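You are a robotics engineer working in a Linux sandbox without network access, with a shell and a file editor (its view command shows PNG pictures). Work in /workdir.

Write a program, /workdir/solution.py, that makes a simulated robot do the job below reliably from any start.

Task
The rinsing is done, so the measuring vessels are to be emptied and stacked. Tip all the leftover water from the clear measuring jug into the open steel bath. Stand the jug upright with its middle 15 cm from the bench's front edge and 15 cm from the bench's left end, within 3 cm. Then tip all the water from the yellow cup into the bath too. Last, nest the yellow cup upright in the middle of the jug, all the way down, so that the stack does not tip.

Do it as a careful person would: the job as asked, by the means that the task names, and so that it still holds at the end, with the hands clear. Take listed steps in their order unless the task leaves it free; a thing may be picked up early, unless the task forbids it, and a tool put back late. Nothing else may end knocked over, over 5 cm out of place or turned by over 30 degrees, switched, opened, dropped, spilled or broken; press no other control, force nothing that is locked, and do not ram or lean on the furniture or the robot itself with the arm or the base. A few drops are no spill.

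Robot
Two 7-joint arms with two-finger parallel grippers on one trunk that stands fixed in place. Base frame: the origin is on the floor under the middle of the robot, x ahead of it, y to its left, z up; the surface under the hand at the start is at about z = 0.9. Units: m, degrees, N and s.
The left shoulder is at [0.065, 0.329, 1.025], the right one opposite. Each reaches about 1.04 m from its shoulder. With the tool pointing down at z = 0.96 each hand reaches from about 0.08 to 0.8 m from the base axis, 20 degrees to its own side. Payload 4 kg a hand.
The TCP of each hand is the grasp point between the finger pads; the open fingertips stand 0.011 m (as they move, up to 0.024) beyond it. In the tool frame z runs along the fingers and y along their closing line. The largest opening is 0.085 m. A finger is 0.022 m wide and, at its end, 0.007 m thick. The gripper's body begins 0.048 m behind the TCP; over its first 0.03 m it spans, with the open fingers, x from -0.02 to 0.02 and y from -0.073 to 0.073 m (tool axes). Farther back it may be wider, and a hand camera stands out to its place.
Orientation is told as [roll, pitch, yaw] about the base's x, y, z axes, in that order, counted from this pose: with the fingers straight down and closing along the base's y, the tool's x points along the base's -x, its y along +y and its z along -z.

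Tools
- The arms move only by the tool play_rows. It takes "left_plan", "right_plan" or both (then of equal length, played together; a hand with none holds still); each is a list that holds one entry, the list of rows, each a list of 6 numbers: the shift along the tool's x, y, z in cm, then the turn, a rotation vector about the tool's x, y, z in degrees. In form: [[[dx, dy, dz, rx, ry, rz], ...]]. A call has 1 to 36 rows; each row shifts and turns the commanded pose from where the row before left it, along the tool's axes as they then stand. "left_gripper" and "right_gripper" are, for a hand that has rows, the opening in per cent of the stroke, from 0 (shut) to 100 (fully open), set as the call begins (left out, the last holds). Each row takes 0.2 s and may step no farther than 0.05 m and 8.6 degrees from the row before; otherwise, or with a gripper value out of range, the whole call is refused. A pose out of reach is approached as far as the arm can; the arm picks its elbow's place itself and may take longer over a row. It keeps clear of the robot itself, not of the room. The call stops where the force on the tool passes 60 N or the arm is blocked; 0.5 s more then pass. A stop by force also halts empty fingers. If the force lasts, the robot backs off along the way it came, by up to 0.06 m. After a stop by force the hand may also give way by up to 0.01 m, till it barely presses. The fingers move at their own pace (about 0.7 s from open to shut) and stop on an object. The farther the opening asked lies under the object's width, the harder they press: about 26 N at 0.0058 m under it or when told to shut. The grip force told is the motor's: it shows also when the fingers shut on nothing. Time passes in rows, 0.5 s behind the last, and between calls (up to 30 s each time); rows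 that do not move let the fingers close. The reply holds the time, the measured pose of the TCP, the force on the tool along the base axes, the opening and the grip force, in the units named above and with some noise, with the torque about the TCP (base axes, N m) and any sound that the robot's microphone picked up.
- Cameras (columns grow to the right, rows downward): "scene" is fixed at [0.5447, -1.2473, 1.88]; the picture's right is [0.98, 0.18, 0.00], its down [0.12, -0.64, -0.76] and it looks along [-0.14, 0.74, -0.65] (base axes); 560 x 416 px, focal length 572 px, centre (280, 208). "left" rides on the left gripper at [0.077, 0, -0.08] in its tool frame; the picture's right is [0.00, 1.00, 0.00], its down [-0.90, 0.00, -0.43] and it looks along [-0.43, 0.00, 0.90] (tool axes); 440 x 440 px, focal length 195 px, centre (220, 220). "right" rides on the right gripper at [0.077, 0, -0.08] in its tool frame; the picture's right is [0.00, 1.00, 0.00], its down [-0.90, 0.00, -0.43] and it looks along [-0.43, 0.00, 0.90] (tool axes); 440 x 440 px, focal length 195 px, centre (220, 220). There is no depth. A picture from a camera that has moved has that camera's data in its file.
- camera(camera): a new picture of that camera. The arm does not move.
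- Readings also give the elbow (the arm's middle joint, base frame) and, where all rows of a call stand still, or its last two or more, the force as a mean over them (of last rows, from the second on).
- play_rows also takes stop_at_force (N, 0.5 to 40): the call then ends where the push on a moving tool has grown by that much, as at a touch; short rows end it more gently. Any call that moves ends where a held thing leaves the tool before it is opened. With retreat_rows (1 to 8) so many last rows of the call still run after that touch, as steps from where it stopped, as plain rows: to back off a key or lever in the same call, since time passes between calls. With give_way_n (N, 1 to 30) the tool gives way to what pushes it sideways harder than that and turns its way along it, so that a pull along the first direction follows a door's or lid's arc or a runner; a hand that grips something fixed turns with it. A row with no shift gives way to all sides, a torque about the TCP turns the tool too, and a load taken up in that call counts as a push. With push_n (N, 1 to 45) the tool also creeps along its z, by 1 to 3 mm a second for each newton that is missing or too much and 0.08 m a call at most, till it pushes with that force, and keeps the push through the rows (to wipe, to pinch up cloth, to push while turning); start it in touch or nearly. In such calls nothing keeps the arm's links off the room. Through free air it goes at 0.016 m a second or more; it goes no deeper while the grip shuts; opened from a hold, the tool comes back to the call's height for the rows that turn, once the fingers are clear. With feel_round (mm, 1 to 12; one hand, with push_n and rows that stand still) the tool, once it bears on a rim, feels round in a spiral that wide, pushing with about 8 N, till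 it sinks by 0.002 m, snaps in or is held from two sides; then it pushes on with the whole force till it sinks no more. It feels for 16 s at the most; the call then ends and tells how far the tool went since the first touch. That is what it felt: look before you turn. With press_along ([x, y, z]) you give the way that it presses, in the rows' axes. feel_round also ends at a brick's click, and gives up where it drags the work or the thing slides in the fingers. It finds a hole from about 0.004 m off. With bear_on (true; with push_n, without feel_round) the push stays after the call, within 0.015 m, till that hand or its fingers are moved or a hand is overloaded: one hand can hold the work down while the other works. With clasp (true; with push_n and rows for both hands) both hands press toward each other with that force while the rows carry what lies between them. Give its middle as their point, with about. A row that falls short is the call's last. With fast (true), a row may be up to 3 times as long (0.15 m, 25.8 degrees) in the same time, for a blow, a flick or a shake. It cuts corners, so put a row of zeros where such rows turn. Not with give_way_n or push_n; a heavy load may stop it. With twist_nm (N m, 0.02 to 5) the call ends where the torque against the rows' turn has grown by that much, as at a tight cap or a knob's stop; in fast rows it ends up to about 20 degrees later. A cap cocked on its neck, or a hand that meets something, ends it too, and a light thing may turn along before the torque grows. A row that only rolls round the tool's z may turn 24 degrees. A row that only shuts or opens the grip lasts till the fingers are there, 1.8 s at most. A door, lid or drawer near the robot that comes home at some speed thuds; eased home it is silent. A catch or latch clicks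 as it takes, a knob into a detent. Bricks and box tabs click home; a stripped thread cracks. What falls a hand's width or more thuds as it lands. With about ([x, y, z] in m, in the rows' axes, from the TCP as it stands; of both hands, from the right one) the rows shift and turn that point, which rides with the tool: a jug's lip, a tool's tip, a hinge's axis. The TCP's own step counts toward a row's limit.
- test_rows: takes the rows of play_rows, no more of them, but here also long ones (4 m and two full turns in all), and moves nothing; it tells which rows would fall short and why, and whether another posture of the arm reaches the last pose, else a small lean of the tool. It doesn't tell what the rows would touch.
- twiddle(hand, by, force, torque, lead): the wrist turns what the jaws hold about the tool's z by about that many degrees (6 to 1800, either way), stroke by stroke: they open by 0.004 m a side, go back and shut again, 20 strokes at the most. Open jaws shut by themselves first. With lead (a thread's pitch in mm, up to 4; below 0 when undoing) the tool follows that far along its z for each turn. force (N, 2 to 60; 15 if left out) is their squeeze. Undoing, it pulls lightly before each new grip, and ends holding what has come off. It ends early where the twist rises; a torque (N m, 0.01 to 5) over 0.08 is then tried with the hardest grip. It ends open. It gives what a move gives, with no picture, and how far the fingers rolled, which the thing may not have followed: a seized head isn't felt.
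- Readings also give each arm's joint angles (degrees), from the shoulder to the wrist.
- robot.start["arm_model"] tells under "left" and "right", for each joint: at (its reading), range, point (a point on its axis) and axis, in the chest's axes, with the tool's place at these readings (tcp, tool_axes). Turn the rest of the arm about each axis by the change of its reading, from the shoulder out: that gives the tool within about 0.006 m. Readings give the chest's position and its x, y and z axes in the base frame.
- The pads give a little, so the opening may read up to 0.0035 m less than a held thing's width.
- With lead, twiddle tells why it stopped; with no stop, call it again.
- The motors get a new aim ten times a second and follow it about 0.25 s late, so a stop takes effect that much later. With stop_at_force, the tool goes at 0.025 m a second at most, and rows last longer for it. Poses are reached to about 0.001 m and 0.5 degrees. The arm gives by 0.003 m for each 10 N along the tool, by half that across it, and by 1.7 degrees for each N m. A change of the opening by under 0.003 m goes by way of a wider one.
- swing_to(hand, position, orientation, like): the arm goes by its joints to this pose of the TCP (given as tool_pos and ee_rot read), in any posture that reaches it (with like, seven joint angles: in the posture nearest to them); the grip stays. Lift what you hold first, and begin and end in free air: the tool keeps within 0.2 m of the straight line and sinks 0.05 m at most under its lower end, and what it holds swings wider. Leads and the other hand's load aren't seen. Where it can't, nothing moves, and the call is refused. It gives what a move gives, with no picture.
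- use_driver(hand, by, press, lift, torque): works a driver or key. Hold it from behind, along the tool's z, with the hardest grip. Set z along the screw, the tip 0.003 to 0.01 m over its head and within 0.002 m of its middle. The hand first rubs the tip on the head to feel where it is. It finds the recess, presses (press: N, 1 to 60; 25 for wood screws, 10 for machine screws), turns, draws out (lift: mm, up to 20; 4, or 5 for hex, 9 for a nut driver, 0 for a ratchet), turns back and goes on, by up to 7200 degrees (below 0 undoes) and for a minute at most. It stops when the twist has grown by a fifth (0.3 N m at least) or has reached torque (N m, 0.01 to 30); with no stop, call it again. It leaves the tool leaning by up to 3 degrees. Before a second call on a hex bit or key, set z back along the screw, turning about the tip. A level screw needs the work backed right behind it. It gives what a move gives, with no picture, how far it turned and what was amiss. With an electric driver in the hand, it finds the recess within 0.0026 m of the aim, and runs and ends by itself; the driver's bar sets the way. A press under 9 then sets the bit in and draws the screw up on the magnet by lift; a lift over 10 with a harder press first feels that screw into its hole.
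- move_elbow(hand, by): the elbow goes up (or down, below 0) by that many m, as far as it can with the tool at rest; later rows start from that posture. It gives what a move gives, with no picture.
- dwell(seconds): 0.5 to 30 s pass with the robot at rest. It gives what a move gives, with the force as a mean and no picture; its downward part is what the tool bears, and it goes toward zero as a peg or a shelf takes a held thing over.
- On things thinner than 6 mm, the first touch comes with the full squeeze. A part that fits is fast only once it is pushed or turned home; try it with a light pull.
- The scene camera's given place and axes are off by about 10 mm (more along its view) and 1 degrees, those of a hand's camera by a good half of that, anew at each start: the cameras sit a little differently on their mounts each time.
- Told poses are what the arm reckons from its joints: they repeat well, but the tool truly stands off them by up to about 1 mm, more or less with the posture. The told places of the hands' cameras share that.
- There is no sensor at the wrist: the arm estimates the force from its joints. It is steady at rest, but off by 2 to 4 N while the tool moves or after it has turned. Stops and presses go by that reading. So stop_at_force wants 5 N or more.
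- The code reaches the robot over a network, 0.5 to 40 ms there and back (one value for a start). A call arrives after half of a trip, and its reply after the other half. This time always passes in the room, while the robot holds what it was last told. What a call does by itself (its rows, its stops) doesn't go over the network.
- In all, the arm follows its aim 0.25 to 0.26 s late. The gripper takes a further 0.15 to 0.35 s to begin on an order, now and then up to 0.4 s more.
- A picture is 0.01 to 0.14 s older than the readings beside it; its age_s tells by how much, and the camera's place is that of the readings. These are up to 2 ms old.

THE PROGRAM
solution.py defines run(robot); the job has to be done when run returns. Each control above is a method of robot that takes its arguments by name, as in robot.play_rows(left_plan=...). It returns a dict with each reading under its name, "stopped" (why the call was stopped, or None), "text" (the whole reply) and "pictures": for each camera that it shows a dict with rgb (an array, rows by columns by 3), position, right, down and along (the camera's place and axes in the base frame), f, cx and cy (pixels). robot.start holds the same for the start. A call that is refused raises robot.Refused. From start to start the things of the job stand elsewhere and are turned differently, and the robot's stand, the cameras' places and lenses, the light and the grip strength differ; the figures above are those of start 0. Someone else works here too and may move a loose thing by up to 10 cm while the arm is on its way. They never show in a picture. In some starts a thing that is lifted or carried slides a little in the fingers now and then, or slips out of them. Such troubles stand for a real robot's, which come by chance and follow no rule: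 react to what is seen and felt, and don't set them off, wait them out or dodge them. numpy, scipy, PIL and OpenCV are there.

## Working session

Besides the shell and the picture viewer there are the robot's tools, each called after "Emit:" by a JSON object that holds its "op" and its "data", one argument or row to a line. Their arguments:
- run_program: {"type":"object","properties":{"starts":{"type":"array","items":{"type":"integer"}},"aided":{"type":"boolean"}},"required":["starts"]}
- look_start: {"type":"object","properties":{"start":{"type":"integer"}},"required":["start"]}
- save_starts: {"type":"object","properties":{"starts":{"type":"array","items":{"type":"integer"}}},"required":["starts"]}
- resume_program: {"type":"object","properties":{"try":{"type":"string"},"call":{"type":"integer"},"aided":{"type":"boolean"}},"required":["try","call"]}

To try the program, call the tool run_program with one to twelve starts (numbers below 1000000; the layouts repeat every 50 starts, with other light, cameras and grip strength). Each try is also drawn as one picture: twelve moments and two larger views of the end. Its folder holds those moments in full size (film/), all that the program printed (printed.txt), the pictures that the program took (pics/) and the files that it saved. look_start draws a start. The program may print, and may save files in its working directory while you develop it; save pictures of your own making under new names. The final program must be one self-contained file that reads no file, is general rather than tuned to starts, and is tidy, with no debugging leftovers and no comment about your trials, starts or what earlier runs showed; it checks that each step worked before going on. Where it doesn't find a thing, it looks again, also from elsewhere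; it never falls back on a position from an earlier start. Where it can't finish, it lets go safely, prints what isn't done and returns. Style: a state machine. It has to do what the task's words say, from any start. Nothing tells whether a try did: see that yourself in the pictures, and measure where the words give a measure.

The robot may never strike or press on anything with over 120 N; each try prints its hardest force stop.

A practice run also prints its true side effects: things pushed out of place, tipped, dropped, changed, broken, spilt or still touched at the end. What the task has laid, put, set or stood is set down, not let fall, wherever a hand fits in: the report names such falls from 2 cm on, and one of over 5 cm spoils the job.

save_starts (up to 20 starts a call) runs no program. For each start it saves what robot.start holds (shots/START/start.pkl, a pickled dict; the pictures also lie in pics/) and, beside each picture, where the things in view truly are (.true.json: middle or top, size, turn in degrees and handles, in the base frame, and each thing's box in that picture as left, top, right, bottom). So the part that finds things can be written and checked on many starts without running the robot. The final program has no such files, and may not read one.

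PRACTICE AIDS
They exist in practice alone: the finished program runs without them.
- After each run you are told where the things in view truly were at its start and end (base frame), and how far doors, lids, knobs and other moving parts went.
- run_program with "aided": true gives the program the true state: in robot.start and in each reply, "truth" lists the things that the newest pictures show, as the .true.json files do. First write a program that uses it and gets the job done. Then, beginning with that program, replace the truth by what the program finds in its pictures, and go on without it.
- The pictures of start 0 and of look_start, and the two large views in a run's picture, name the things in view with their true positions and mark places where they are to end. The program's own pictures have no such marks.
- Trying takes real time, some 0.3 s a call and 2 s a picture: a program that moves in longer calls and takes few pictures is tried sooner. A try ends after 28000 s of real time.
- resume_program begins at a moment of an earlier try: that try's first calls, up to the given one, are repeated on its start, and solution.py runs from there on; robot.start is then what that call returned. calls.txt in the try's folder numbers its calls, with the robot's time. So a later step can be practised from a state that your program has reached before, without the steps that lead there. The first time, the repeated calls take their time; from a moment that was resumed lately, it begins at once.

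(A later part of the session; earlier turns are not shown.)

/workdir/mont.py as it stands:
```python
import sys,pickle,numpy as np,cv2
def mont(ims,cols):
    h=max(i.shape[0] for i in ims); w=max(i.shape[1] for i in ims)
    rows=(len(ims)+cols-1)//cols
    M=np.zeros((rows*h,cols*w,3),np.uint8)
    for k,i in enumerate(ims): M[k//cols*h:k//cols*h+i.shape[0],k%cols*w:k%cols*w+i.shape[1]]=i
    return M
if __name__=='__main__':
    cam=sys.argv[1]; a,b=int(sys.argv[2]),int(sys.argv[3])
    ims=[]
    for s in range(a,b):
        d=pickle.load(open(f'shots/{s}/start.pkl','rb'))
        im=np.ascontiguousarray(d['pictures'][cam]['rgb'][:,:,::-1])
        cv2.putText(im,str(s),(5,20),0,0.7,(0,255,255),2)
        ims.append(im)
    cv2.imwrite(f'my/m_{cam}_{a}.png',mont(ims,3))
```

```bash
cd /workdir && cat src/b_view.py src/c_calib.py
```

```text
# ------------------------------------------------------------------ pictures

class Camera:
    """What has been learnt about one camera: how it sits on its mount, and its colours."""

    TINTS = np.linspace(-0.4, 1.1, 151)

    def __init__(self, name):
        self.name = name
        self.mount = np.eye(4)
        self.counts = np.zeros(len(self.TINTS) - 1)

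    def grey_and_wood(self, tints):
        """The two commonest tints seen so far: that of the grey room and that of the bench."""
        self.counts += np.histogram(tints, self.TINTS)[0]
        often = ndimage.gaussian_filter1d(self.counts, 2) + 1
        middles = (self.TINTS[1:] + self.TINTS[:-1]) / 2
        gap = middles[None] - middles[:, None]
        pairs = np.outer(often, often) * ((gap > 0.28) & (gap < 0.62))
        return middles[list(np.unravel_index(pairs.argmax(), pairs.shape))]


class View:
    """One picture. Its warmth is 0 on grey things and 1 on bare wood, and falls behind clear plastic."""

    def __init__(self, camera, picture, robot_shape):
        self.camera = camera
        self.told = shift(picture["position"])
        self.told[:3, :3] = np.transpose([picture[key] for key in ("right", "down", "along")])
        self.focal = picture["f"]
        self.centre = np.array([picture["cx"], picture["cy"]]) - 0.5
        rgb = cv2.GaussianBlur(np.asarray(picture["rgb"], np.float32), (0, 0), 0.7) + 4
        red, green, blue = np.log(rgb).transpose(2, 0, 1)
        self.light = np.log(rgb.mean(2))
        self.open = ~self._hidden_by(robot_shape)
        grey, wood = camera.grey_and_wood((red - blue)[self.open & (self.light > np.log(35))])
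        self.warmth = ((red - blue - grey) / (wood - grey)).astype(np.float32)
        lit = self.light > np.log(28)
        self.wood = (np.abs(self.warmth - 1.08) < 0.34) & lit & self.open
        self.yellow = (self.warmth > 2) & (red - green < 0.7 * (green - blue)) & (red > np.log(30))
        self.amber = (rgb[..., 0] - np.exp(wood) * rgb[..., 2]).astype(np.float32)

    def _hidden_by(self, shape):
        rows, columns = np.indices(self.light.shape)
        rays = unit(self.rays(np.stack([columns, rows], -1))).astype(np.float32)
        hidden = np.zeros(self.light.shape, bool)
        for *centre, radius in shape:
            way = centre - self.eye
            distance = np.linalg.norm(way)
            radius += 0.004 + 0.01 * distance
            if distance > radius:
                hidden |= rays @ way.astype(np.float32) > np.sqrt(distance ** 2 - radius ** 2)
        return hidden

    @property
    def pose(self):
        return self.told @ self.camera.mount

    @property
    def eye(self):
        return origin(self.pose)

    def rays(self, pixels):
        flat = (pixels - self.centre) / self.focal
        return np.concatenate([flat, np.ones_like(flat[..., :1])], -1) @ self.pose[:3, :3].T

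    def on_level(self, pixels, z):
        rays = self.rays(pixels)
        return self.eye + rays * (z - self.eye[2]) / rays[..., 2:]

    def project(self, points):
        local = (points - self.eye) @ self.pose[:3, :3]
        pixels = self.centre + self.focal * local[..., :2] / np.maximum(local[..., 2:], 1e-4)
        return np.clip(pixels, -2e4, 2e4)

    @staticmethod
    def read(image, pixels):
        """The image's values at the pixels; 0 outside it."""
        return ndimage.map_coordinates(np.asarray(image, np.float32), [pixels[..., 1], pixels[..., 0]], order=1)

    def shows(self, pixels):
        return self.read(self.open, pixels) > 0.99

    def silhouette(self, points):
        """The pixels inside the convex outline of the points."""
        mask = np.zeros(self.light.shape, np.uint8)
        if ((points - self.eye) @ self.pose[:3, 2]).min() > 0.005:
            cv2.fillConvexPoly(mask, cv2.convexHull(np.round(self.project(points)).astype(np.int32)), 1)
        return mask > 0


def level_map(frame, low, high, cell, height=0.0):
    """A raster of points, rows along the frame's y and columns along its x."""
    x, y = np.meshgrid(np.arange(low[0], high[0], cell), np.arange(low[1], high[1], cell))
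    return transform(frame, np.stack([x, y, np.full_like(x, height)], -1))


def correlate(image, kernel):
    return cv2.filter2D(np.float32(image), -1, np.float32(kernel), borderType=cv2.BORDER_CONSTANT)


def peak(score):
    return np.unravel_index(score.argmax(), score.shape)


def climb(score, start, steps):
    """The nearest maximum of the score, and its height."""
    simplex = np.vstack([np.zeros(len(steps)), np.eye(len(steps))])
    found = minimize(lambda v: -score(start + v * steps), simplex[0], method="Nelder-Mead",
                     options={"initial_simplex": simplex, "xatol": 0.03, "fatol": 1e-3})
    return start + found.x * steps, -found.fun


# --------------------------------------------------------------------- bench

def find_bench(views):
    """The bench's rough frame: origin in the front left corner, x along the front edge, y to the back."""
    cell = 0.015
    points = level_map(standing(0, 0), (-0.6, -1.5), (1.7, 1.5), cell)
    wood, seen = np.zeros((2,) + points.shape[:2])
    for view in views:
        pixels = view.project(points)
        trust = 1.0 if view.camera.name == "scene" else 0.6
        wood += trust * view.read(view.wood, pixels)
        seen += trust * view.read(view.open, pixels)
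    share = (wood / np.maximum(seen, 1e-3)) ** 2
    wood, other = share * np.minimum(seen, 1), (1 - share) * np.minimum(seen, 1)
    half = np.array([WORK_LENGTH, BENCH_DEPTH]) / 2
    offsets = level_map(np.eye(4), (-0.9, -0.9), (0.901, 0.901), cell)
    best, frame = 0.05 / cell ** 2, None
    for yaw in range(-180, 180, 3):
        along, inward = offsets @ heading(yaw), offsets @ heading(yaw + 90)
        top = (np.abs(along) < half[0]) & (np.abs(inward) < half[1])
        beside = ~top & (along > -half[0] - 0.15) & (along < half[0]) & (np.abs(inward) < half[1] + 0.15)
        score = correlate(wood, 1.0 * top - 0.5 * beside) + correlate(other, 0.2 * beside - 0.3 * top)
        robot_in_front = points @ heading(yaw + 90) > 0
        at = peak(score * robot_in_front)
        if score[at] > best:
            best, frame = score[at], standing(*points[at][:2], yaw) @ shift([*-half, 0])
    return frame


def bench_edge_points(view, bench, side, reach):
    """Where the wood ends along the left end (side 0) or the front edge (side 1), in the bench's frame."""
    inward = np.arange(-reach, reach, 0.001)
    local = np.zeros((40, len(inward), 3))
    local[..., side], local[..., 1 - side] = inward, np.linspace(0.02, 0.68, 40)[:, None]
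    pixels = view.project(transform(bench, local))
    warmth, shown = np.clip(view.read(view.warmth, pixels), 0, 1), view.shows(pixels)
    amount = view.read(view.warmth * np.exp(view.light), pixels)
    mean = ndimage.uniform_filter1d(warmth, 15, axis=1)
    rise = ndimage.gaussian_filter1d(amount, 2, axis=1, order=1)
    rise *= (np.roll(mean, 13, 1) < 0.25) & (np.roll(mean, -13, 1) > 0.7)
    rise *= ndimage.minimum_filter1d(shown, 41, axis=1, mode="constant")
    return local[np.arange(len(local)), rise.argmax(1), :2][rise.max(1) > 0]


def refine_bench(views, bench):
    """Fit the frame to the two edges, as seen from over the bench, where its sides do not show."""
    for reach in (0.12, 0.04):
        edges = []
        for side in (0, 1):
            over = [transform(inverse(bench), view.eye[None])[0, side] for view in views]
            least = min(-0.005, max(over) - 0.05)
            edges.append(np.vstack([bench_edge_points(view, bench, side, reach)
                                    for view, inside in zip(views, over) if inside > least]))
        if min(map(len, edges)) < 8:
            return None

        def misses(v):
            return np.concatenate([(edge - v[:2]) @ heading(v[2] + 90 * side)[:2]
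                                   for side, edge in enumerate(edges)])

        fit = [np.median(edges[0][:, 0]), np.median(edges[1][:, 1]), 0.0]
        for scale in (0.01, 0.002):
            fit = least_squares(misses, fit, loss="cauchy", f_scale=scale, x_scale=[0.01, 0.01, 1]).x
        bench = bench @ shift([*fit[:2], 0]) @ turn(Z, fit[2])
    return bench if np.mean(np.abs(misses(fit)) < 0.006) > 0.6 else None


# --------------------------------------------------------------- calibration

GRAIN_CELL = 0.0025
GRAIN_PATCH = 12


def grain_map(view, points):
    """The wood's grain as seen from straight above, and where whole patches of it are in view."""
    pixels = view.project(points)
    light = view.read(view.light, pixels)
    grain = cv2.GaussianBlur(light, (0, 0), 0.8) - cv2.GaussianBlur(light, (0, 0), 3.5)
    wood = view.read((view.warmth > 0.5) & (view.warmth < 1.6) & view.open, pixels)
    return grain, ndimage.uniform_filter(wood, 2 * GRAIN_PATCH + 9) > 0.985


def match_grain(one, other, search):
    """Raster places (row, column) of the same patches of grain in two maps."""
    (first, first_whole), (second, second_whole) = one, other
    r, wide = GRAIN_PATCH, GRAIN_PATCH + search
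    matches = []
    for i, j in product(*(range(wide, size - wide, 14) for size in first.shape)):
        if first_whole[i, j] and second_whole[i, j]:
            likeness = cv2.matchTemplate(second[i - wide:i + wide + 1, j - wide:j + wide + 1],
                                         first[i - r:i + r + 1, j - r:j + r + 1], cv2.TM_CCOEFF_NORMED)
            a, b = peak(likeness)
            if likeness[a, b] > 0.65 and 0 < min(a, b) and max(a, b) < 2 * search:
                fine = [(low - high) / (2 * (low - 2 * top + high) - 1e-9)
                        for low, top, high in (likeness[a - 1:a + 2, b], likeness[a, b - 1:b + 2])]
                matches.append([[i, j], [i + a - search + fine[0], j + b - search + fine[1]]])
    return np.reshape(matches, (-1, 2, 2))


def calibrate(views, bench):
    """Find how each camera sits on its mount, so that all pictures agree on the wood's grain."""
    cameras = list(dict.fromkeys(view.camera for view in views))
    spread = np.array([[0.01] * 3 + [1.0] * 3 if camera.name == "scene" else [0.005] * 3 + [0.5] * 3
                       for camera in cameras])
    low = np.array([-0.1, -0.1])
    points = level_map(bench, low, (1.0, BENCH_DEPTH + 0.1), GRAIN_CELL)

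    def pixels_at(view, places):
        flat = low + GRAIN_CELL * places[:, ::-1]
        return view.project(transform(bench, np.pad(flat, ((0, 0), (0, 1)))))

    def misses(state, pairs):
        for camera, offset in zip(cameras, state.reshape(-1, 6) * spread):
            camera.mount = shift(offset[:3]) @ turn(offset[3:])
        gaps = [(a.on_level(in_a, BENCH_Z) - b.on_level(in_b, BENCH_Z))[:, :2] for a, in_a, b, in_b in pairs]
        return np.concatenate([1000 * np.vstack(gaps).ravel(), 0.7 * state])

    state = np.zeros(spread.size)
    for search, scales in ((16, (6.0, 1.5)), (3, (0.8,))):
        maps = {view: grain_map(view, points) for view in views}
        pairs = []
        for a, b in combinations(views, 2):
            places = match_grain(maps[a], maps[b], search)
            pairs.append((a, pixels_at(a, places[:, 0]), b, pixels_at(b, places[:, 1])))
        for scale in scales:
            state = least_squares(misses, state, args=(pairs,), loss="cauchy", f_scale=scale, max_nfev=25).x
        agreeing = np.sum(np.abs(misses(state, pairs)[:-state.size]) < 1.5)
    return agreeing > 200
```

```bash
cd /workdir && cat src/d_find.py src/k_room.py src/m_body.py
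```

```text
# ------------------------------------------------------------ finding things

def border(pixels, count=80):
    """Evenly spaced points on the convex outline of the pixels, and their outward normals."""
    hull = pixels[cv2.convexHull(np.float32(pixels), returnPoints=False)[:, 0]]
    hull = np.vstack([hull, hull[:1]])
    run = np.concatenate([[0], np.linalg.norm(np.diff(hull, axis=0), axis=1).cumsum()])
    stations = np.linspace(0, run[-1], count, endpoint=False)
    points = np.stack([np.interp(stations, run, coordinate) for coordinate in hull.T], -1)
    tangents = unit(np.roll(points, -1, 0) - np.roll(points, 1, 0))
    return points, tangents[:, ::-1] * [1, -1]


def edge_support(view, image, points, softness, width=1.5):
    """How clearly the image rises (up to 1) or falls outward across the outline, and where that is in view."""
    pixels, normals = border(view.project(points))
    inner, outer = pixels - width * normals, pixels + width * normals
    framed = ((np.minimum(inner, outer) > 0) & (np.maximum(inner, outer) < 2 * view.centre)).all(1)
    rise = np.tanh((view.read(image, outer) - view.read(image, inner)) / softness)
    return rise * framed, view.shows(outer) & framed


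def shown_support(*arguments):
    """The support of an outline and the share of it in view, each up to 1."""
    rise, shown = edge_support(*arguments)
    return np.array([np.mean(rise * shown), np.mean(shown)])


def rectangle(half, height):
    return np.array([[x * half[0], y * half[1], height] for x, y in product((-1, 1), repeat=2)])


def find_bath(views, bench):
    """The bath's pose, from its grey top frame and the darker basin; None if it is not seen."""
    cell, height = 0.005, BATH_TOP - BENCH_Z
    points = level_map(bench, (-0.1, -0.1), (WORK_LENGTH, BENCH_DEPTH + 0.1), cell, height)
    warmth, light, seen = np.zeros((3,) + points.shape[:2])
    for view in views:
        pixels = view.project(points)
        shown = view.shows(pixels)
        warmth += shown * np.clip(view.read(view.warmth, pixels), 0, 1)
        light += shown * np.clip(view.read(view.light, pixels) - np.median(view.light[view.open]), -1, 0.6)
        seen += shown
    warmth, light = (warmth + 0.05) / (seen + 0.1), light / (seen + 0.1)
    offsets = level_map(np.eye(4), (-0.18, -0.18), (0.181, 0.181), cell)
    guesses = []
    for yaw in range(0, 180, 5):
        local = np.abs(transform(turn(Z, -yaw), offsets)[..., :2])
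        outer, inner = (local - BATH_OUTER).max(-1), (local - BATH_OPENING).max(-1)
        top, around, frame, basin = (zone / zone.sum() for zone in (
            outer < 0, (outer > 0) & (outer < 0.015), (inner > 0) & (inner < 0.02), (inner < 0) & (inner > -0.02)))
        score = correlate(warmth, around - 2 * top) + correlate(light, frame - basin)
        guesses.append((score.max(), *points[peak(score)][:2], yaw + yaw_of(bench)))

    def support(place, width):
        outer, inner = (transform(standing(*place), rectangle(half, height)) for half in (BATH_OUTER, BATH_OPENING))
        return sum(shown_support(view, view.warmth, outer, 0.25, width)
                   + shown_support(view, view.light, inner, 0.25, width) for view in views)

    def fit(place, width):
        return climb(lambda v: support(v, width)[0], np.array(place), width * np.array([0.002, 0.002, 1]))

    rough = max((fit(guess[1:], 3.5) for guess in sorted(guesses)[-3:]), key=lambda found: found[1])[0]
    place = fit(rough, 1.5)[0]
    found, shown = support(place, 2.0)
    return standing(*place) if shown > 1 and found > 0.55 * shown else None


def jug_outline():
    """Points on the jug's foot and on its rim with the spout."""
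    return np.vstack([JUG.outline(), [[-0.072, 0, JUG.height]],
                      [[-0.0685, side * 0.011, JUG.height] for side in (-1, 1)]])


def ring_response(view, points, radius, cell, softness):
    """For each point, how clearly the warmth rises outward across a level ring round it."""
    pixels = view.project(points)
    warmth = cv2.GaussianBlur(np.clip(view.read(view.warmth, pixels), 0, 1.3), (0, 0), 0.8)
    slope = np.stack(np.gradient(warmth)[::-1], -1)
    slope /= np.linalg.norm(slope, axis=-1, keepdims=True) + softness
    slope *= ndimage.minimum_filter(view.shows(pixels), 5)[..., None]
    span = cell * np.ceil(radius / cell + 2)
    offsets = level_map(np.eye(4), (-span, -span), (span + cell / 2, span + cell / 2), cell)
    band = np.clip(1 - np.abs(np.linalg.norm(offsets, axis=-1) - radius) / cell, 0, 1)
    return sum(correlate(slope[..., k], band * unit(offsets)[..., k]) for k in (0, 1)) / band.sum()


def handle_support(view, place):
    """How clearly the handle shows as a pale bar, for a stack of jug poses."""
    arm = [[x, 0, 0.131] for x in np.linspace(0.068, 0.092, 8)]
    grip = [[0.093, 0, z] for z in np.linspace(0.05, 0.12, 8)]
    points = transform(place, np.array(arm + grip))
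    runs = np.array([X] * len(arm) + [Z] * len(grip)) @ np.swapaxes(place[..., :3, :3], -1, -2)
    aside = 0.018 * unit(np.cross(runs, points - view.eye))
    pixels = [view.project(points + side * aside) for side in (-1, 0, 1)]
    left, middle, right = (np.clip(view.read(view.warmth, p), 0, 1.3) for p in pixels)
    shown = view.shows(pixels[0]) & view.shows(pixels[2])
    return np.mean(np.tanh(np.maximum(np.minimum(left, right) - middle, -0.01) / 0.08) * shown, -1)


def find_jug(views, bench, near=None, within=np.inf):
    """The jug's pose, from the paler wood behind it; None if it is not seen."""
    cell, water = 0.003, 0.008
    points = level_map(bench, (-0.06, -0.06), (WORK_LENGTH, BENCH_DEPTH), cell)
    score = sum(ring_response(view, points + water * Z, JUG.radius(water), cell, 0.03)
                + ring_response(view, points + JUG.height * Z, JUG.rim, cell, 0.012) for view in views)
    score *= (transform(inverse(bench), points)[..., :2] > 0.02).all(-1)
    if near is not None:
        score *= apart(shift(points), near) < within
    plain, whole, base = JUG.outline(), jug_outline(), ring(JUG.radius(water), water, 48)

    def support(place, outline):
        pose = standing(*place)
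        return sum(shown_support(view, view.warmth, transform(pose, outline), 0.06)
                   + shown_support(view, view.warmth, transform(pose, base), 0.12) for view in views)

    tops = score * (score == ndimage.maximum_filter(score, 7))
    guesses = points.reshape(-1, 3)[np.argsort(tops.ravel())[-5:], :2]
    spot = max((climb(lambda v: support(v, plain)[0], guess, np.full(2, 0.002)) for guess in guesses),
               key=lambda found: found[1])[0]
    yaws = np.arange(-180.0, 180.0, 2.0)
    handle = sum(handle_support(view, standing(*spot, yaws)) for view in views)
    if near is not None:
        handle += 0.1 * np.cos(np.radians(yaws - yaw_of(near)))
    yaw = yaws[ndimage.gaussian_filter1d(handle, 2, mode="wrap").argmax()]
    spot = climb(lambda v: support([*v, yaw], whole)[0], spot, np.full(2, 0.001))[0]
    found, shown = support([*spot, yaw], whole)
    DEBUG.update(q=found / max(shown, 1e-6), shown=shown, handle=handle, yaws=yaws)
    return standing(*spot, yaw) if shown > 1 and found > 0.25 * shown else None


def cup_support(views, pose, width):
    points = transform(pose, CUP.outline())
    return -sum(edge_support(view, view.amber, points, 40.0, width)[0].mean() for view in views)


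def cup_agreement(views, pose):
    """The share by which the yellow in the pictures and the cup's outline cover each other."""
    both = either = 0
    for view in views:
        outline = view.silhouette(transform(pose, CUP.outline()))
        if outline.any():
            blobs = ndimage.label(view.yellow)[0]
            own = np.isin(blobs, blobs[outline & view.yellow])
            water = view.silhouette(transform(pose, ring(CUP.rim - 0.002, CUP.height, 24)))
            counted = view.open & (own | ~water)
            both += np.sum(counted & own & outline) / outline.sum()
            either += np.sum(counted & (own | outline)) / outline.sum()
    return both / max(either, 0.1)


def fit_cup(views, pose, freedoms):
    """The pose that fits the cup's outline best, free along x, y and, of three freedoms, z."""
    def moved(v):
        return shift(np.pad(v, (0, 3 - freedoms))) @ pose

    offset = np.zeros(freedoms)
    for width, step in ((8.0, 0.005), (3.0, 0.002), (1.0, 0.001)):
        offset = climb(lambda v: cup_support(views, moved(v), width), offset, np.full(freedoms, step))[0]
    return moved(offset)


def find_cup(views, bench):
    """The pose of the cup standing on the bench; None if it is not seen so."""
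    guesses = []
    for view in views:
        _, _, sizes, middles = cv2.connectedComponentsWithStats(np.uint8(view.yellow))
        for spot in view.on_level(middles[1:][sizes[1:, cv2.CC_STAT_AREA] > 80], BENCH_Z + 0.065):
            along, inward, _ = transform(inverse(bench), spot[None])[0]
            if -0.03 < along < WORK_LENGTH and -0.03 < inward < BENCH_DEPTH:
                guesses.append(standing(*spot[:2]))
    guesses.sort(key=lambda pose: -cup_support(views, pose, 8.0))
    fits = [fit_cup(views, pose, 2) for pose in guesses[:3]]
    agreement = [cup_agreement(views, pose) for pose in fits]
    DEBUG.update(q=max(agreement, default=0))
    return fits[np.argmax(agreement)] if max(agreement, default=0) > 0.7 else None


class Clutter:
    """The other things on the bench: whatever no camera has seen bare wood through."""

    CELL = 0.01
    TALLEST = 0.13

    def __init__(self, bench):
        self.bench = bench
        self.floor = level_map(bench, (0, 0), (WORK_LENGTH, BENCH_DEPTH), self.CELL)
        self.levels = np.arange(0, self.TALLEST + 0.08, self.CELL)
        self.seen_through = np.zeros((len(self.levels),) + self.floor.shape[:2])
        self.seen_through[self.levels > self.TALLEST] = np.inf
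        self.seen_through[0, :2] = self.seen_through[0, :, :2] = np.inf
        self.distance = None

    def carve(self, views, room):
        """Take in more pictures; the bath and the vessels do not count as clutter."""
        points = self.floor + self.levels[:, None, None, None] * Z
        for view in views:
            bare = ndimage.binary_closing(ndimage.binary_opening(view.wood, iterations=2), iterations=2)
            self.seen_through += view.read(bare, view.project(points)) > 0.9
        known = room.beside_bath(self.floor) < 0.02
        for vessel, place in room.places.items():
            known |= apart(shift(self.floor), place) < vessel.rim + 0.012
        self.seen_through[0, known] = np.inf
        solid = np.logical_and.accumulate(self.seen_through < 2)
        solid &= ndimage.binary_opening(solid[0], np.ones((3, 3)))
        self.distance = self.CELL * (ndimage.distance_transform_edt(~solid) - ndimage.distance_transform_edt(solid))

    def gap(self, shape):
        cells = transform(inverse(self.bench), shape[..., :3])[..., ::-1] / self.CELL
        distance = ndimage.map_coordinates(self.distance, np.moveaxis(cells, -1, 0), order=1, mode="nearest")
        return (distance - shape[..., 3]).min(-1)


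DEBUG = {}


# ----------------------------------------------------------------- obstacles

SWING_Z = BATH_TOP + 0.1        # the TCP swings freely from this height on


class Room:
    """Where things are, and how far a shape keeps from them."""

    def __init__(self, bench):
        self.bench = bench
        self.bath = None
        self.clutter = None
        self.places = {}

    def beside_bath(self, centres):
        """The level distance from the bath's bulk; negative over it."""
        out = np.abs(transform(inverse(self.bath), centres)[..., :2]) - BATH_BULK
        return np.linalg.norm(np.maximum(out, 0), axis=-1) + np.minimum(out.max(-1), 0)

    def gap(self, shape, ignore=()):
        """The least distance of each set of balls from the wall, the bath and the standing vessels."""
        centres, height = shape[..., :3], shape[..., 2]
        gaps = BENCH_DEPTH - 0.02 - transform(inverse(self.bench), centres)[..., 1]
        if self.bath is not None:
            gaps = np.minimum(gaps, self._from_post(self.beside_bath(centres), height - BATH_TOP))
        for vessel, place in self.places.items():
            if vessel not in ignore:
                local = transform(inverse(place), centres)
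                beside = np.linalg.norm(local[..., :2], axis=-1) - vessel.radius(local[..., 2])
                gaps = np.minimum(gaps, self._from_post(beside, local[..., 2] - vessel.height))
                for *centre, radius in (*vessel.handle, *vessel.spout):
                    gaps = np.minimum(gaps, np.linalg.norm(local - centre, axis=-1) - radius)
        return (gaps - shape[..., 3]).min(-1)

    @staticmethod
    def _from_post(beside, above):
        outside = np.hypot(np.maximum(beside, 0), np.maximum(above, 0))
        return outside + np.minimum(np.maximum(beside, above), 0)


def viewpoint(arm, room, target, eye, spin=0.0):
    """A pose in free air whose camera is as near as may be to the eye and faces the target, and its cost."""
    across = np.arange(-0.8, 0.81, 0.04)
    offsets = np.stack(grid(across, across, np.arange(-0.08, 0.09, 0.04)), -1)
    offsets = offsets[np.linalg.norm(eye + offsets - arm.shoulder, axis=1) < 1.0]
    along = unit(target - eye - offsets)
    right = unit(np.cross(along, heading(bearing(target - arm.shoulder)) + Z))
    camera = shift(eye + offsets)
    camera[:, :3, :3] = np.stack([np.cross(right, along), right, along], -1)
    poses = camera @ turn(Z, spin) @ turn(Y, EYE_SQUINT - 13) @ shift(-EYE)
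    clear = room.gap(carry_balls(poses, hand_shape(STROKE))) > 0.08
    cost = 10 * np.linalg.norm(offsets, axis=1) + arm.strain(poses)
    cost[~clear | (poses[:, 2, 3] < SWING_Z)] = np.inf
    return poses[cost.argmin()], cost.min()


# ----------------------------------------------------------------- the robot

class Trouble(Exception):
    """A step did not go as planned."""


@dataclass(frozen=True)
class Pace:
    """The longest shift and turn of one row."""
    step: float
    turn: float


BRISK = Pace(0.04, 7.5)
STEADY = Pace(0.022, 5.0)
GENTLE = Pace(0.01, 3.0)
POURING = Pace(0.008, 1.6)
FEELING = Pace(0.0015, 1.0)


class Body:
    """The robot's controls and readings, in terms of poses."""

    MOST_ROWS = 36

    def __init__(self, robot):
        self.robot = robot
        self.readings = robot.start
        chest = shift(robot.start["chest position"])
        chest[:3, :3] = np.transpose(robot.start["chest axes"])
        self.arms = {hand: Arm(robot.start["arm_model"][hand], chest) for hand in HANDS}
        self.cameras = {name: Camera(name) for name in ("scene", *HANDS)}

    def pose(self, hand):
        pose = shift(self.readings[f"{hand}_tool_pos"])
        turned = Rotation.from_euler("xyz", self.readings[f"{hand}_ee_rot"], degrees=True)
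        pose[:3, :3] = turned.as_matrix() @ TOOL_DOWN
        return pose

    def joints(self, hand):
        return np.radians(self.readings[f"{hand}_joint angles"])

    def width(self, hand):
        return self.readings[f"{hand}_width"]

    def shape(self, hands=HANDS):
        return np.vstack([part for hand in hands for part in (
            self.arms[hand].links(self.joints(hand)),
            carry_balls(self.pose(hand), hand_shape(self.width(hand))))])

    def first_views(self):
        return [View(self.cameras[name], picture, self.shape())
                for name, picture in self.robot.start["pictures"].items()]

    def view(self, name):
        return View(self.cameras[name], self.robot.camera(camera=name)["pictures"][name], self.shape())

    def _call(self, control, **arguments):
        try:
            self.readings = control(**arguments)
        except self.robot.Refused as refusal:
            raise Trouble(f"the robot refused a move ({refusal})") from refusal
        return self.readings["stopped"]

    def _rows(self, hand, keys, pace):
        path = subdivide([self.pose(hand), *keys], pace.step, pace.turn)
        if len(path) < 2:
            return [[0.0] * 6]
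        moves, spins = difference(path[:-1], path[1:])
        return np.hstack([100 * moves, spins]).tolist()

    def accepts(self, hand, keys):
        """Whether the arm can run through the key poses from where it is."""
        try:
            reply = self.robot.test_rows(**{f"{hand}_plan": [self._rows(hand, keys, Pace(0.5, 60.0))]})
        except self.robot.Refused:
            return False
        return f"{hand} hand would fall short" not in reply

    def play(self, hand, keys, pace, **options):
        """Run through the key poses; returns why the arm stopped early, or None."""
        rows = self._rows(hand, keys, pace)
        for first in range(0, len(rows), self.MOST_ROWS):
            plan = {f"{hand}_plan": [rows[first:first + self.MOST_ROWS]]}
            stopped = self._call(self.robot.play_rows, **plan, **options)
            if stopped:
                return stopped
        return None

    def move(self, hand, keys, pace):
        self._check_arrival(hand, keys[-1], self.play(hand, keys, pace))

    def swing(self, hand, pose):
        """Go to a pose in free air and arrive with the elbow on top."""
        angles = Rotation.from_matrix(pose[:3, :3] @ TOOL_DOWN).as_euler("xyz", degrees=True)
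        like = np.degrees(self.arms[hand].posture(pose)[0])
        stopped = self._call(self.robot.swing_to, hand=hand, position=origin(pose).tolist(),
                             orientation=angles.tolist(), like=like.tolist())
        self._check_arrival(hand, pose, stopped)

    def _check_arrival(self, hand, pose, stopped):
        move, spin = map(np.linalg.norm, difference(self.pose(hand), pose))
        if stopped or move > 0.012 or spin > 4:
            raise Trouble(f"the {hand} hand did not arrive ({stopped or 'out of reach'})")

    def grip(self, hand, width):
        """Set the opening and return what it has come to."""
        still = {f"{hand}_plan": [[[0.0] * 6] * 3], f"{hand}_gripper": 100 * min(width / STROKE, 1.0)}
        self._call(self.robot.play_rows, **still)
        return self.width(hand)

    def wait(self, seconds):
        self._call(self.robot.dwell, seconds=seconds)
```

```bash
cd /workdir && cat col.py dev.py; ls runs | head -50
```

```text
import pickle
def run(robot):
    body=Body(robot); log=[]
    def snap(tag,name):
        r=robot.camera(camera=name); log.append(dict(tag=tag,name=name,pic=r['pictures'][name],shape=body.shape(),truth=r['truth'],t=body.readings['time_s'],tool=body.pose(name) if name!='scene' else None))
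        for t in (r['truth']['things'] if isinstance(r['truth'],dict) else r['truth']):
            if 'centre' in t and t['name'] in ('measuring jug','plastic cup','ultrasonic bath'):
                o=T.get(t['name'])
                if o and (np.linalg.norm(np.subtract(o['centre'],t['centre']))>0.003): print('MOVED',tag,name,body.readings['time_s'],t['name'],o['centre'],o['yaw'],t['centre'],t['yaw'])
                T[t['name']]=t
    T={t['name']:t for t in (robot.start['truth']['things'] if isinstance(robot.start['truth'],dict) else robot.start['truth'])}
    for n,p in robot.start['pictures'].items(): log.append(dict(tag='start',name=n,pic=p,shape=body.shape(),truth=robot.start['truth'],t=0))
    room=Room(find_bench(body.first_views()))
    B=lambda x,y: transform(room.bench,np.array([[x,y,0.]]))[0]
    def park(h):
        a=body.arms[h]; body.swing(h,viewpoint(a,room,B(.3,.3),a.shoulder+0.42*heading(25*np.sign(a.shoulder[1]))+0.4*Z)[0])
    def look(tag,h,t,hgt,spin):
        try: body.swing(h,viewpoint(body.arms[h],room,t,t+hgt*Z,spin)[0]); snap(tag,h)
        except Trouble as e: print(tag,h,e)
    try:
        for h in HANDS:
            body.move(h,[shift(0.09*Z)@body.pose(h)],BRISK); park(h); snap('park',h)
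        snap('park','scene')
        for h in HANDS:
            for (x,y),spin in (((.15,.15),-55),((.35,.4),0),((.55,.15),55)): look('survey',h,B(x,y),.5,spin)
            park(h)
        for name,top in (('measuring jug',.07),('plastic cup',.05)):
            t=np.array(T[name]['centre']); h=min(HANDS,key=lambda h:viewpoint(body.arms[h],room,t,t+.33*Z)[1])
            look(name,h,t,.33,0); park(h)
    finally:
        pickle.dump(log,open('log.pkl','wb'))
import glob,json,pickle,sys,time
exec(''.join(open(f).read() for f in sorted(glob.glob('/workdir/src/[a-y]_*.py'))))
from mont import mont
np.set_printoptions(precision=4,suppress=True,linewidth=170)
def arms_of(d):
    ch=shift(d['chest position']); ch[:3,:3]=np.transpose(d['chest axes'])
    return {h:Arm(d['arm_model'][h],ch) for h in HANDS}
def shape_of(A,d):
    out=[]
    for h in HANDS:
        q=np.radians(d[h+'_joint angles']); out+=[A[h].links(q),carry_balls(A[h].forward(q)[0],hand_shape(d[h+'_width']))]
    return np.vstack(out)
def start_of(s): return pickle.load(open(f'/workdir/shots/{s}/start.pkl','rb'))
def truth_of(s): return json.load(open(f'/workdir/shots/{s}/pics/000_scene.true.json'))['things']
def logs(pat='00[78]'):
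    fs=glob.glob(f'/workdir/runs/{pat}_start*/log.pkl'); return sorted(fs,key=lambda f:int(f.split('start')[1].split('/')[0]))
def things(t): return t['things'] if isinstance(t,dict) else t
def load(f):
    L=pickle.load(open(f,'rb')); cams={n:Camera(n) for n in ('scene','left','right')}; V=[]; T={}
    for e in L:
        v=View(cams[e['name']],e['pic'],e['shape']); v.tag=e['tag']; v.bgr=np.ascontiguousarray(e['pic']['rgb'][:,:,::-1]); v.e=e; V.append(v)
        for t in things(e['truth'] or []): T.setdefault(t['name'],t)
    return int(f.split('start')[1].split('/')[0]),V,cams,T
def true_bench(T):
    t=T['fitting bench top']; return standing(*t['top'][:2],t['yaw'])@shift([-1.2,-.35,0])
def true_jug(T):
    t=T['measuring jug']; return standing(*t['centre'][:2],t['yaw'])@shift([-.015,0,0])
def true_of(T,n):
    t=T[n]; return standing(*t['centre'][:2],t['yaw'])
def true_bench(T):
    if 'fitting bench top' in T:
        t=T['fitting bench top']; return standing(*t['top'][:2],t['yaw'])@shift([-1.2,-.35,0])
    t=T['tester lid']; return standing(*t['pivot'][:2],T['measuring jug']['yaw'])@shift([-.65,-.335,0])
def loadc(f):
    s,V,cams,T=load(f); m,B=pickle.load(open('/workdir/my/mounts.pkl','rb'))[f]
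    for n in cams: cams[n].mount=m[n]
    return s,V,B,T
def gridimg(a,lo,cell,vmin,vmax,k=1,cmap=True):
    g=np.clip((a-vmin)/(vmax-vmin)*255,0,255).astype(np.uint8); im=cv2.applyColorMap(g,cv2.COLORMAP_TURBO) if cmap else cv2.cvtColor(g,cv2.COLOR_GRAY2BGR)
    ov=im.copy()
    for ax in (0,1):
        for n in range(-30,31):
            x=int(round((n*.01-lo[ax])/cell)); c=(0,0,255) if n%5==0 else (255,255,255)
            cv2.line(ov,*(((x,0),(x,9999)) if ax==0 else ((0,x),(9999,x))),c,1)
    return cv2.addWeighted(im,.8,ov,.2,0)
003_start14
004_start14
005_start23
006_start23
007_start0
007_start33
007_start37
007_start4
008_start10
008_start16
008_start2
008_start20
008_start26
008_start28
008_start31
008_start32
008_start6
008_start7
```

```bash
cd /workdir && cat base.py e2.py e3.py; cat t_find.py; cat mont.py; cat t_cal.py
```

```text
import numpy as np, cv2, pickle, time
from scipy.spatial.transform import Rotation as Rot, Slerp
R0=np.diag([-1.,1.,-1.])
def rz(a): return Rot.from_euler('z',a,degrees=True).as_matrix()
def rot(ax,a): ax=np.array(ax,float); return Rot.from_rotvec(ax/np.linalg.norm(ax)*np.radians(a)).as_matrix()
def hd(a): return np.array([np.cos(np.radians(a)),np.sin(np.radians(a)),0.])
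Z=np.array([0,0,1.])
class Bot:
    def __init__(s,robot): s.r=robot; s.last=robot.start; s.n=0; s.shots=[]
    def pose(s,h):
        return np.array(s.last[h+'_tool_pos']), Rot.from_euler('xyz',s.last[h+'_ee_rot'],degrees=True).as_matrix()@R0
    def rows(s,h,way,v=0.04,w=7.5):
        p,R=s.pose(h); out=[]
        for q,Q in way:
            rv=Rot.from_matrix(R.T@Q).as_rotvec()
            n=max(1,int(np.ceil(max(np.linalg.norm(q-p)/v,np.degrees(np.linalg.norm(rv))/w))))
            dR=Rot.from_rotvec(rv/n).as_matrix(); dp=(q-p)/n
            for i in range(n):
                out.append([float(x) for x in list(R.T@dp*100)+list(np.degrees(rv/n))]); R=R@dR
            p=q
        return out
    def show(s,h,tag=''):
        l=s.last
        print(tag,'t',l['time_s'],'stop',l['stopped'],'p',l[h+'_tool_pos'],'r',l[h+'_ee_rot'],'F',l[h+'_force'],'T',l[h+'_wrist_torque'],'w',l[h+'_width'],l[h+'_grasp_force'],'q',l[h+'_joint angles'])
    def go(s,h,way,v=0.04,w=7.5,tag='',**kw):
        rows=s.rows(h,way,v,w)
        for i in range(0,len(rows),36):
            s.last=s.r.play_rows(**{h+'_plan':[rows[i:i+36]]},**kw)
            if s.last['stopped']: break
        s.show(h,tag); return s.last
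    def grip(s,h,pc):
        s.last=s.r.play_rows(**{h+'_plan':[[[0]*6]*3],h+'_gripper':pc}); s.show(h,'grip')
    def swing(s,h,p,R,**kw):
        s.last=s.r.swing_to(hand=h,position=[float(x) for x in p],orientation=[float(x) for x in Rot.from_matrix(R@R0.T).as_euler('xyz',degrees=True)],**kw); s.show(h,'swing')
    def cam(s,c):
        r=s.r.camera(camera=c); s.shots.append(r); return r
    def truth(s,c='scene',names=('measuring jug','plastic cup')):
        r=s.cam(c); T={t['name']:t for t in things(r)}
        for n in names: print('   ',{k:v for k,v in T.get(n,{}).items() if k not in('box','size')})
        return T
def things(r):
    t=r['truth']
    return t['things'] if isinstance(t,dict) and 'things' in t else t
def skew(a): return np.array([[0,-a[2],a[1]],[a[2],0,-a[0]],[-a[1],a[0],0]])
class Arm:
    def __init__(s,m,chest=(0,0,1.0248)):
        s.at=np.radians(m['at']); s.rng=np.radians(m['range']); s.P=np.array(m['point'])+chest
        s.A=np.array(m['axis']); s.A/=np.linalg.norm(s.A,axis=1)[:,None]
        s.tcp=np.array(m['tcp'])+chest; s.R=Rot.from_matrix(np.array(m['tool_axes']).T).as_matrix()
        s.K=[skew(a) for a in s.A]; s.K2=[k@k for k in s.K]
    def fk(s,q):
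        R=np.eye(3); t=np.zeros(3); P=[];A=[]
        for i in range(7):
            P.append(R@s.P[i]+t); A.append(R@s.A[i]); d=q[i]-s.at[i]
            R=R@(np.eye(3)+np.sin(d)*s.K[i]+(1-np.cos(d))*s.K2[i]); t=P[-1]-R@s.P[i]
        return R@s.tcp+t,R@s.R,np.array(P),np.array(A)
    def jac(s,q):
        p,R,P,A=s.fk(q); return np.vstack([np.cross(A,p-P).T,A.T])
    def ik(s,q,p,R,it=60):
        q=np.array(q,float)
        for _ in range(it):
            p0,R0_,P,A=s.fk(q); e=np.r_[p-p0,0.3*Rot.from_matrix(R@R0_.T).as_rotvec()]
            if np.linalg.norm(e)<1e-4: break
            J=np.vstack([np.cross(A,p0-P).T,0.3*A.T]); dq=J.T@np.linalg.solve(J@J.T+1e-4*np.eye(6),e)
            q=np.clip(q+dq*min(1,0.3/np.abs(dq).max()),s.rng[:,0],s.rng[:,1])
        return q,np.linalg.norm(e)
def tool(head,tilt,roll=0):
    "fingers lean by tilt from straight down toward heading; camera on the upper/far side for roll 0"
    return rz(head)@rot([0,1,0],-tilt)@np.diag([1.,-1,-1])@rz(roll)
def canon(arm,p,R):
    sg=np.sign(arm.fk(np.zeros(7))[3][:,2]); d=p-0.309*R[:,2]-arm.P[1]
    q,e=arm.ik([sg[0]*np.arctan2(d[1],d[0]),0.3,0,1.2,0,1.0,0],p,R,200)
    return [float(x) for x in np.degrees(q)]
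def run(robot):
    b=Bot(robot); A={h:Arm(robot.start['arm_model'][h]) for h in ('left','right')}
    def sw(h,p,R):
        p=np.array(p); q=canon(A[h],p,R); b.swing(h,p,R,like=q)
    T={t['name']:t for t in things(robot.start)}
    J=T['measuring jug']; jug=np.array(J['centre'])-0.015*hd(J['yaw']); jug[2]=.9
    cup=np.array(T['plastic cup']['centre']); cup[2]=.9
    bath=np.array(T['ultrasonic bath']['centre']); bath[2]=1.08
    h='left'
    sw('right',[0.62,-0.2,1.2],tool(60,85))
    def extra():
        for k in b.last:
            if not k.startswith(('left_','right_','chest')) and k not in('text','truth','pictures','stopped','time_s'): print('   >>',k,b.last[k])
    def pour(o,gp,gR,l,r,H,yaw,zs):
        lip=r*hd(l)+H*Z
        def at(phi,z):
            R=rz(yaw)@rot(np.cross(Z,hd(l)),phi); p=bath+z*Z-R@lip
            return p+R@gp,R@gR
        b.go(h,[(o+gp+0.03*Z,gR)],v=0.01,tag='lift'); extra(); b.truth('left')
        up=(o+gp+0.2*Z,gR)
        b.go(h,[up,at(*zs[0])],v=0.02,w=4,tag='carry'); extra(); b.truth('left')
        for a in zs[1:]:
            b.go(h,[at(*a)],v=0.02,w=2,tag='tilt%d'%a[0]); extra(); b.truth('right'); b.cam('left')
        b.last=robot.dwell(seconds=2); extra()
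        b.go(h,[at(*a) for a in zs[::-1]]+[up,(o+gp+0.012*Z,gR)],v=0.025,w=6); b.truth('left')
        b.go(h,[(o+gp-0.01*Z,gR)],v=0.002,stop_at_force=5,tag='down'); extra(); b.truth('left')
    head=-20; pin=head+90
    gR=rot(np.cross(Z,hd(pin)),4)@tool(head,40); gp=0.058*hd(pin)+0.133*Z
    sw(h,jug+gp+0.12*Z,gR); b.grip(h,45); b.cam('left')
    b.go(h,[(jug+gp,gR)],v=0.02); b.truth('left'); b.grip(h,0); b.truth('left')
    pour(jug,gp,gR,pin+180,0.06,0.145,20,[(0,.17),(45,.09),(70,.05),(80,.04),(90,.03),(105,.03)])
    b.grip(h,45); b.go(h,[(jug+gp+0.12*Z,gR)]); b.truth('left')
    head=-25
    gR=tool(-10,50); gp=0.075*Z-0.005*gR[:,2]
    h='left'
    b.go('left',[(np.array([0.45,0.4,1.25]),tool(-30,70))])
    h='right'; gR=tool(35,50); gp=0.075*Z-0.005*gR[:,2]
    b.go(h,[(cup+gp-0.1*gR[:,2]+0.08*Z,gR),(cup+gp-0.08*gR[:,2],gR)]); b.truth(h)
    b.go(h,[(cup+gp,gR)],v=0.02); b.truth(h); b.grip(h,0); b.truth(h)
    pour(cup,gp,gR,35+75,0.036,0.1,0,[(0,.12),(45,.07),(60,.06),(75,.06),(90,.06),(105,.06)])
    b.grip(h,100); b.go(h,[(cup+gp-0.1*gR[:,2],gR)]); b.truth(h)
    pickle.dump((b.shots),open('shots.pkl','wb'))
def run(robot):
    b=Bot(robot); b.last=robot.dwell(seconds=.5); h='right'
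    jug=np.array([0.4672,0.1104,.9]); cup=np.array([.601,-.206,.9])
    R=tool(45,0)
    b.go('left',[(np.array([0.36,0.25,1.0]),tool(-50,80))])
    b.go(h,[(cup+0.15*Z+[-.02,-.02,0],tool(40,30)),(cup+0.15*Z,R)]); b.grip(h,20)
    b.go(h,[(cup+0.108*Z,R)],v=.01); b.grip(h,58); b.truth(h,['plastic cup'])
    b.go(h,[(cup+0.12*Z,R)],v=.01); b.truth(h,['plastic cup'])
    b.go(h,[(cup+0.108*Z,R)],v=.01); b.grip(h,20); b.go(h,[(cup+0.15*Z,R)]); b.grip(h,100)
    T=b.truth(h,['plastic cup']); cup[:2]=T['plastic cup']['centre'][:2]
    b.go(h,[(cup+0.107*Z,R)],v=.01); b.cam(h); b.grip(h,0); b.truth(h,['plastic cup'])
    b.go(h,[(cup+0.26*Z,R)],v=.02); b.truth(h,['plastic cup'])
    L=rot(np.cross(Z,hd(45)),-12)
    b.go(h,[(jug+0.165*Z+L@Z*0.107,L@R)],v=.02); b.truth(h)
    b.go(h,[(jug+0.167*Z,R)],v=.01); b.truth(h)
    b.go(h,[(jug+0.135*Z,R)],v=.01); b.truth('left')
    b.go(h,[(jug+0.105*Z,R)],v=.001,stop_at_force=5); b.truth('left'); b.cam(h)
    b.go(h,[(b.pose(h)[0]+0.002*Z,R)],v=.001)
    b.grip(h,95); b.truth('left')
    b.go(h,[(jug+0.2*Z,R)],v=.01); b.truth(h)
    b.go(h,[(jug+0.3*Z-0.12*hd(45),tool(45,25))]); b.truth(h)
    pickle.dump((b.shots),open('shots.pkl','wb'))
from dev import *
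ims=[]
def err(a,b,mod=360):
    if a is None: return '   None   '
    d=(origin(a)-origin(b))*1000; return '%4.1f %4.1f %3.0f'%(d[0],d[1],(yaw_of(a)-yaw_of(b)+mod/2)%mod-mod/2)
for f in logs():
    s,V,B,T=loadc(f); S=[v for v in V if v.tag in('park','survey')]
    tj,tb,tc=true_jug(T),true_of(T,'ultrasonic bath'),standing(*T['plastic cup']['centre'][:2])
    t=time.time(); b=find_bath(S,B); b1=find_bath(S[2:3],B); j=find_jug(S,B); q=DEBUG['q']; h=DEBUG['handle']; far=np.abs(wrap(DEBUG['yaws']-yaw_of(tj)))>25
    j1=find_jug(V[-2:-1],B); q1=DEBUG['q'];h1=DEBUG['handle']; c=find_cup(S,B); qc=DEBUG['q']; c1=find_cup(V[-1:],B)
    print('%2d'%s,'B',err(b,tb,180),',',err(b1,tb,180),'| J',err(j,tj),'q%.2f h%.1f/%.1f,'%(q,h.max(),h[far].max()),err(j1,tj),'q%.2f h%.1f/%.1f'%(q1,h1.max(),h1[far].max()),'| C',err(c,tc)[:9],'%.2f,'%qc,err(c1,tc)[:9],'%.2f %.0fs'%(DEBUG['q'],time.time()-t))
    room=Room(B); room.bath=tb; room.places={JUG:tj,CUP:tc}; cl=Clutter(B); cl.carve(V,room)
    H=(cl.distance<0).sum(0); im=cv2.resize(cv2.applyColorMap((H*18).astype(np.uint8),cv2.COLORMAP_TURBO),None,fx=3,fy=3,interpolation=0)
    for v,p in room.places.items(): cv2.circle(im,tuple(int(x) for x in origin(inverse(B)@p)[:2]*300+1),int(v.rim*300),(255,255,255))
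    cv2.polylines(im,[np.int32(transform(inverse(B)@tb,rectangle(BATH_OUTER,0))[[0,1,3,2],:2]*300)],True,(255,255,255))
    im=im[::-1].copy(); cv2.putText(im,str(s),(330,200),0,.5,(255,255,255)); im[0]=255; im[:,0]=255; ims.append(im)
cv2.imwrite('my/a.png',mont(ims,4))
import sys,pickle,numpy as np,cv2
def mont(ims,cols):
    h=max(i.shape[0] for i in ims); w=max(i.shape[1] for i in ims)
    rows=(len(ims)+cols-1)//cols
    M=np.zeros((rows*h,cols*w,3),np.uint8)
    for k,i in enumerate(ims): M[k//cols*h:k//cols*h+i.shape[0],k%cols*w:k%cols*w+i.shape[1]]=i
    return M
if __name__=='__main__':
    cam=sys.argv[1]; a,b=int(sys.argv[2]),int(sys.argv[3])
    ims=[]
    for s in range(a,b):
        d=pickle.load(open(f'shots/{s}/start.pkl','rb'))
        im=np.ascontiguousarray(d['pictures'][cam]['rgb'][:,:,::-1])
        cv2.putText(im,str(s),(5,20),0,0.7,(0,255,255),2)
        ims.append(im)
    cv2.imwrite(f'my/m_{cam}_{a}.png',mont(ims,3))
from dev import *
M={}
for f in logs():
    s,V,cams,T=load(f); S=[v for v in V if v.tag in('start','park','survey')]; tb=true_bench(T)
    t=time.time(); B=find_bench(S); ok=calibrate(S,B); B2=refine_bench(S,B)
    e=lambda B:'%5.1f %5.1f %5.2f'%(*difference(tb,B)[0][:2]*1000,difference(tb,B)[1][2])
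    print('%2d'%s,ok,e(B),'|',e(B2) if B2 is not None else None,'%.1fs'%(time.time()-t),*[np.r_[difference(np.eye(4),c.mount)[0]*1000,difference(np.eye(4),c.mount)[1]].round(1) for c in list(cams.values())[1:]])
    M[f]=({n:c.mount for n,c in cams.items()},B2)
pickle.dump(M,open('my/mounts.pkl','wb'))
```

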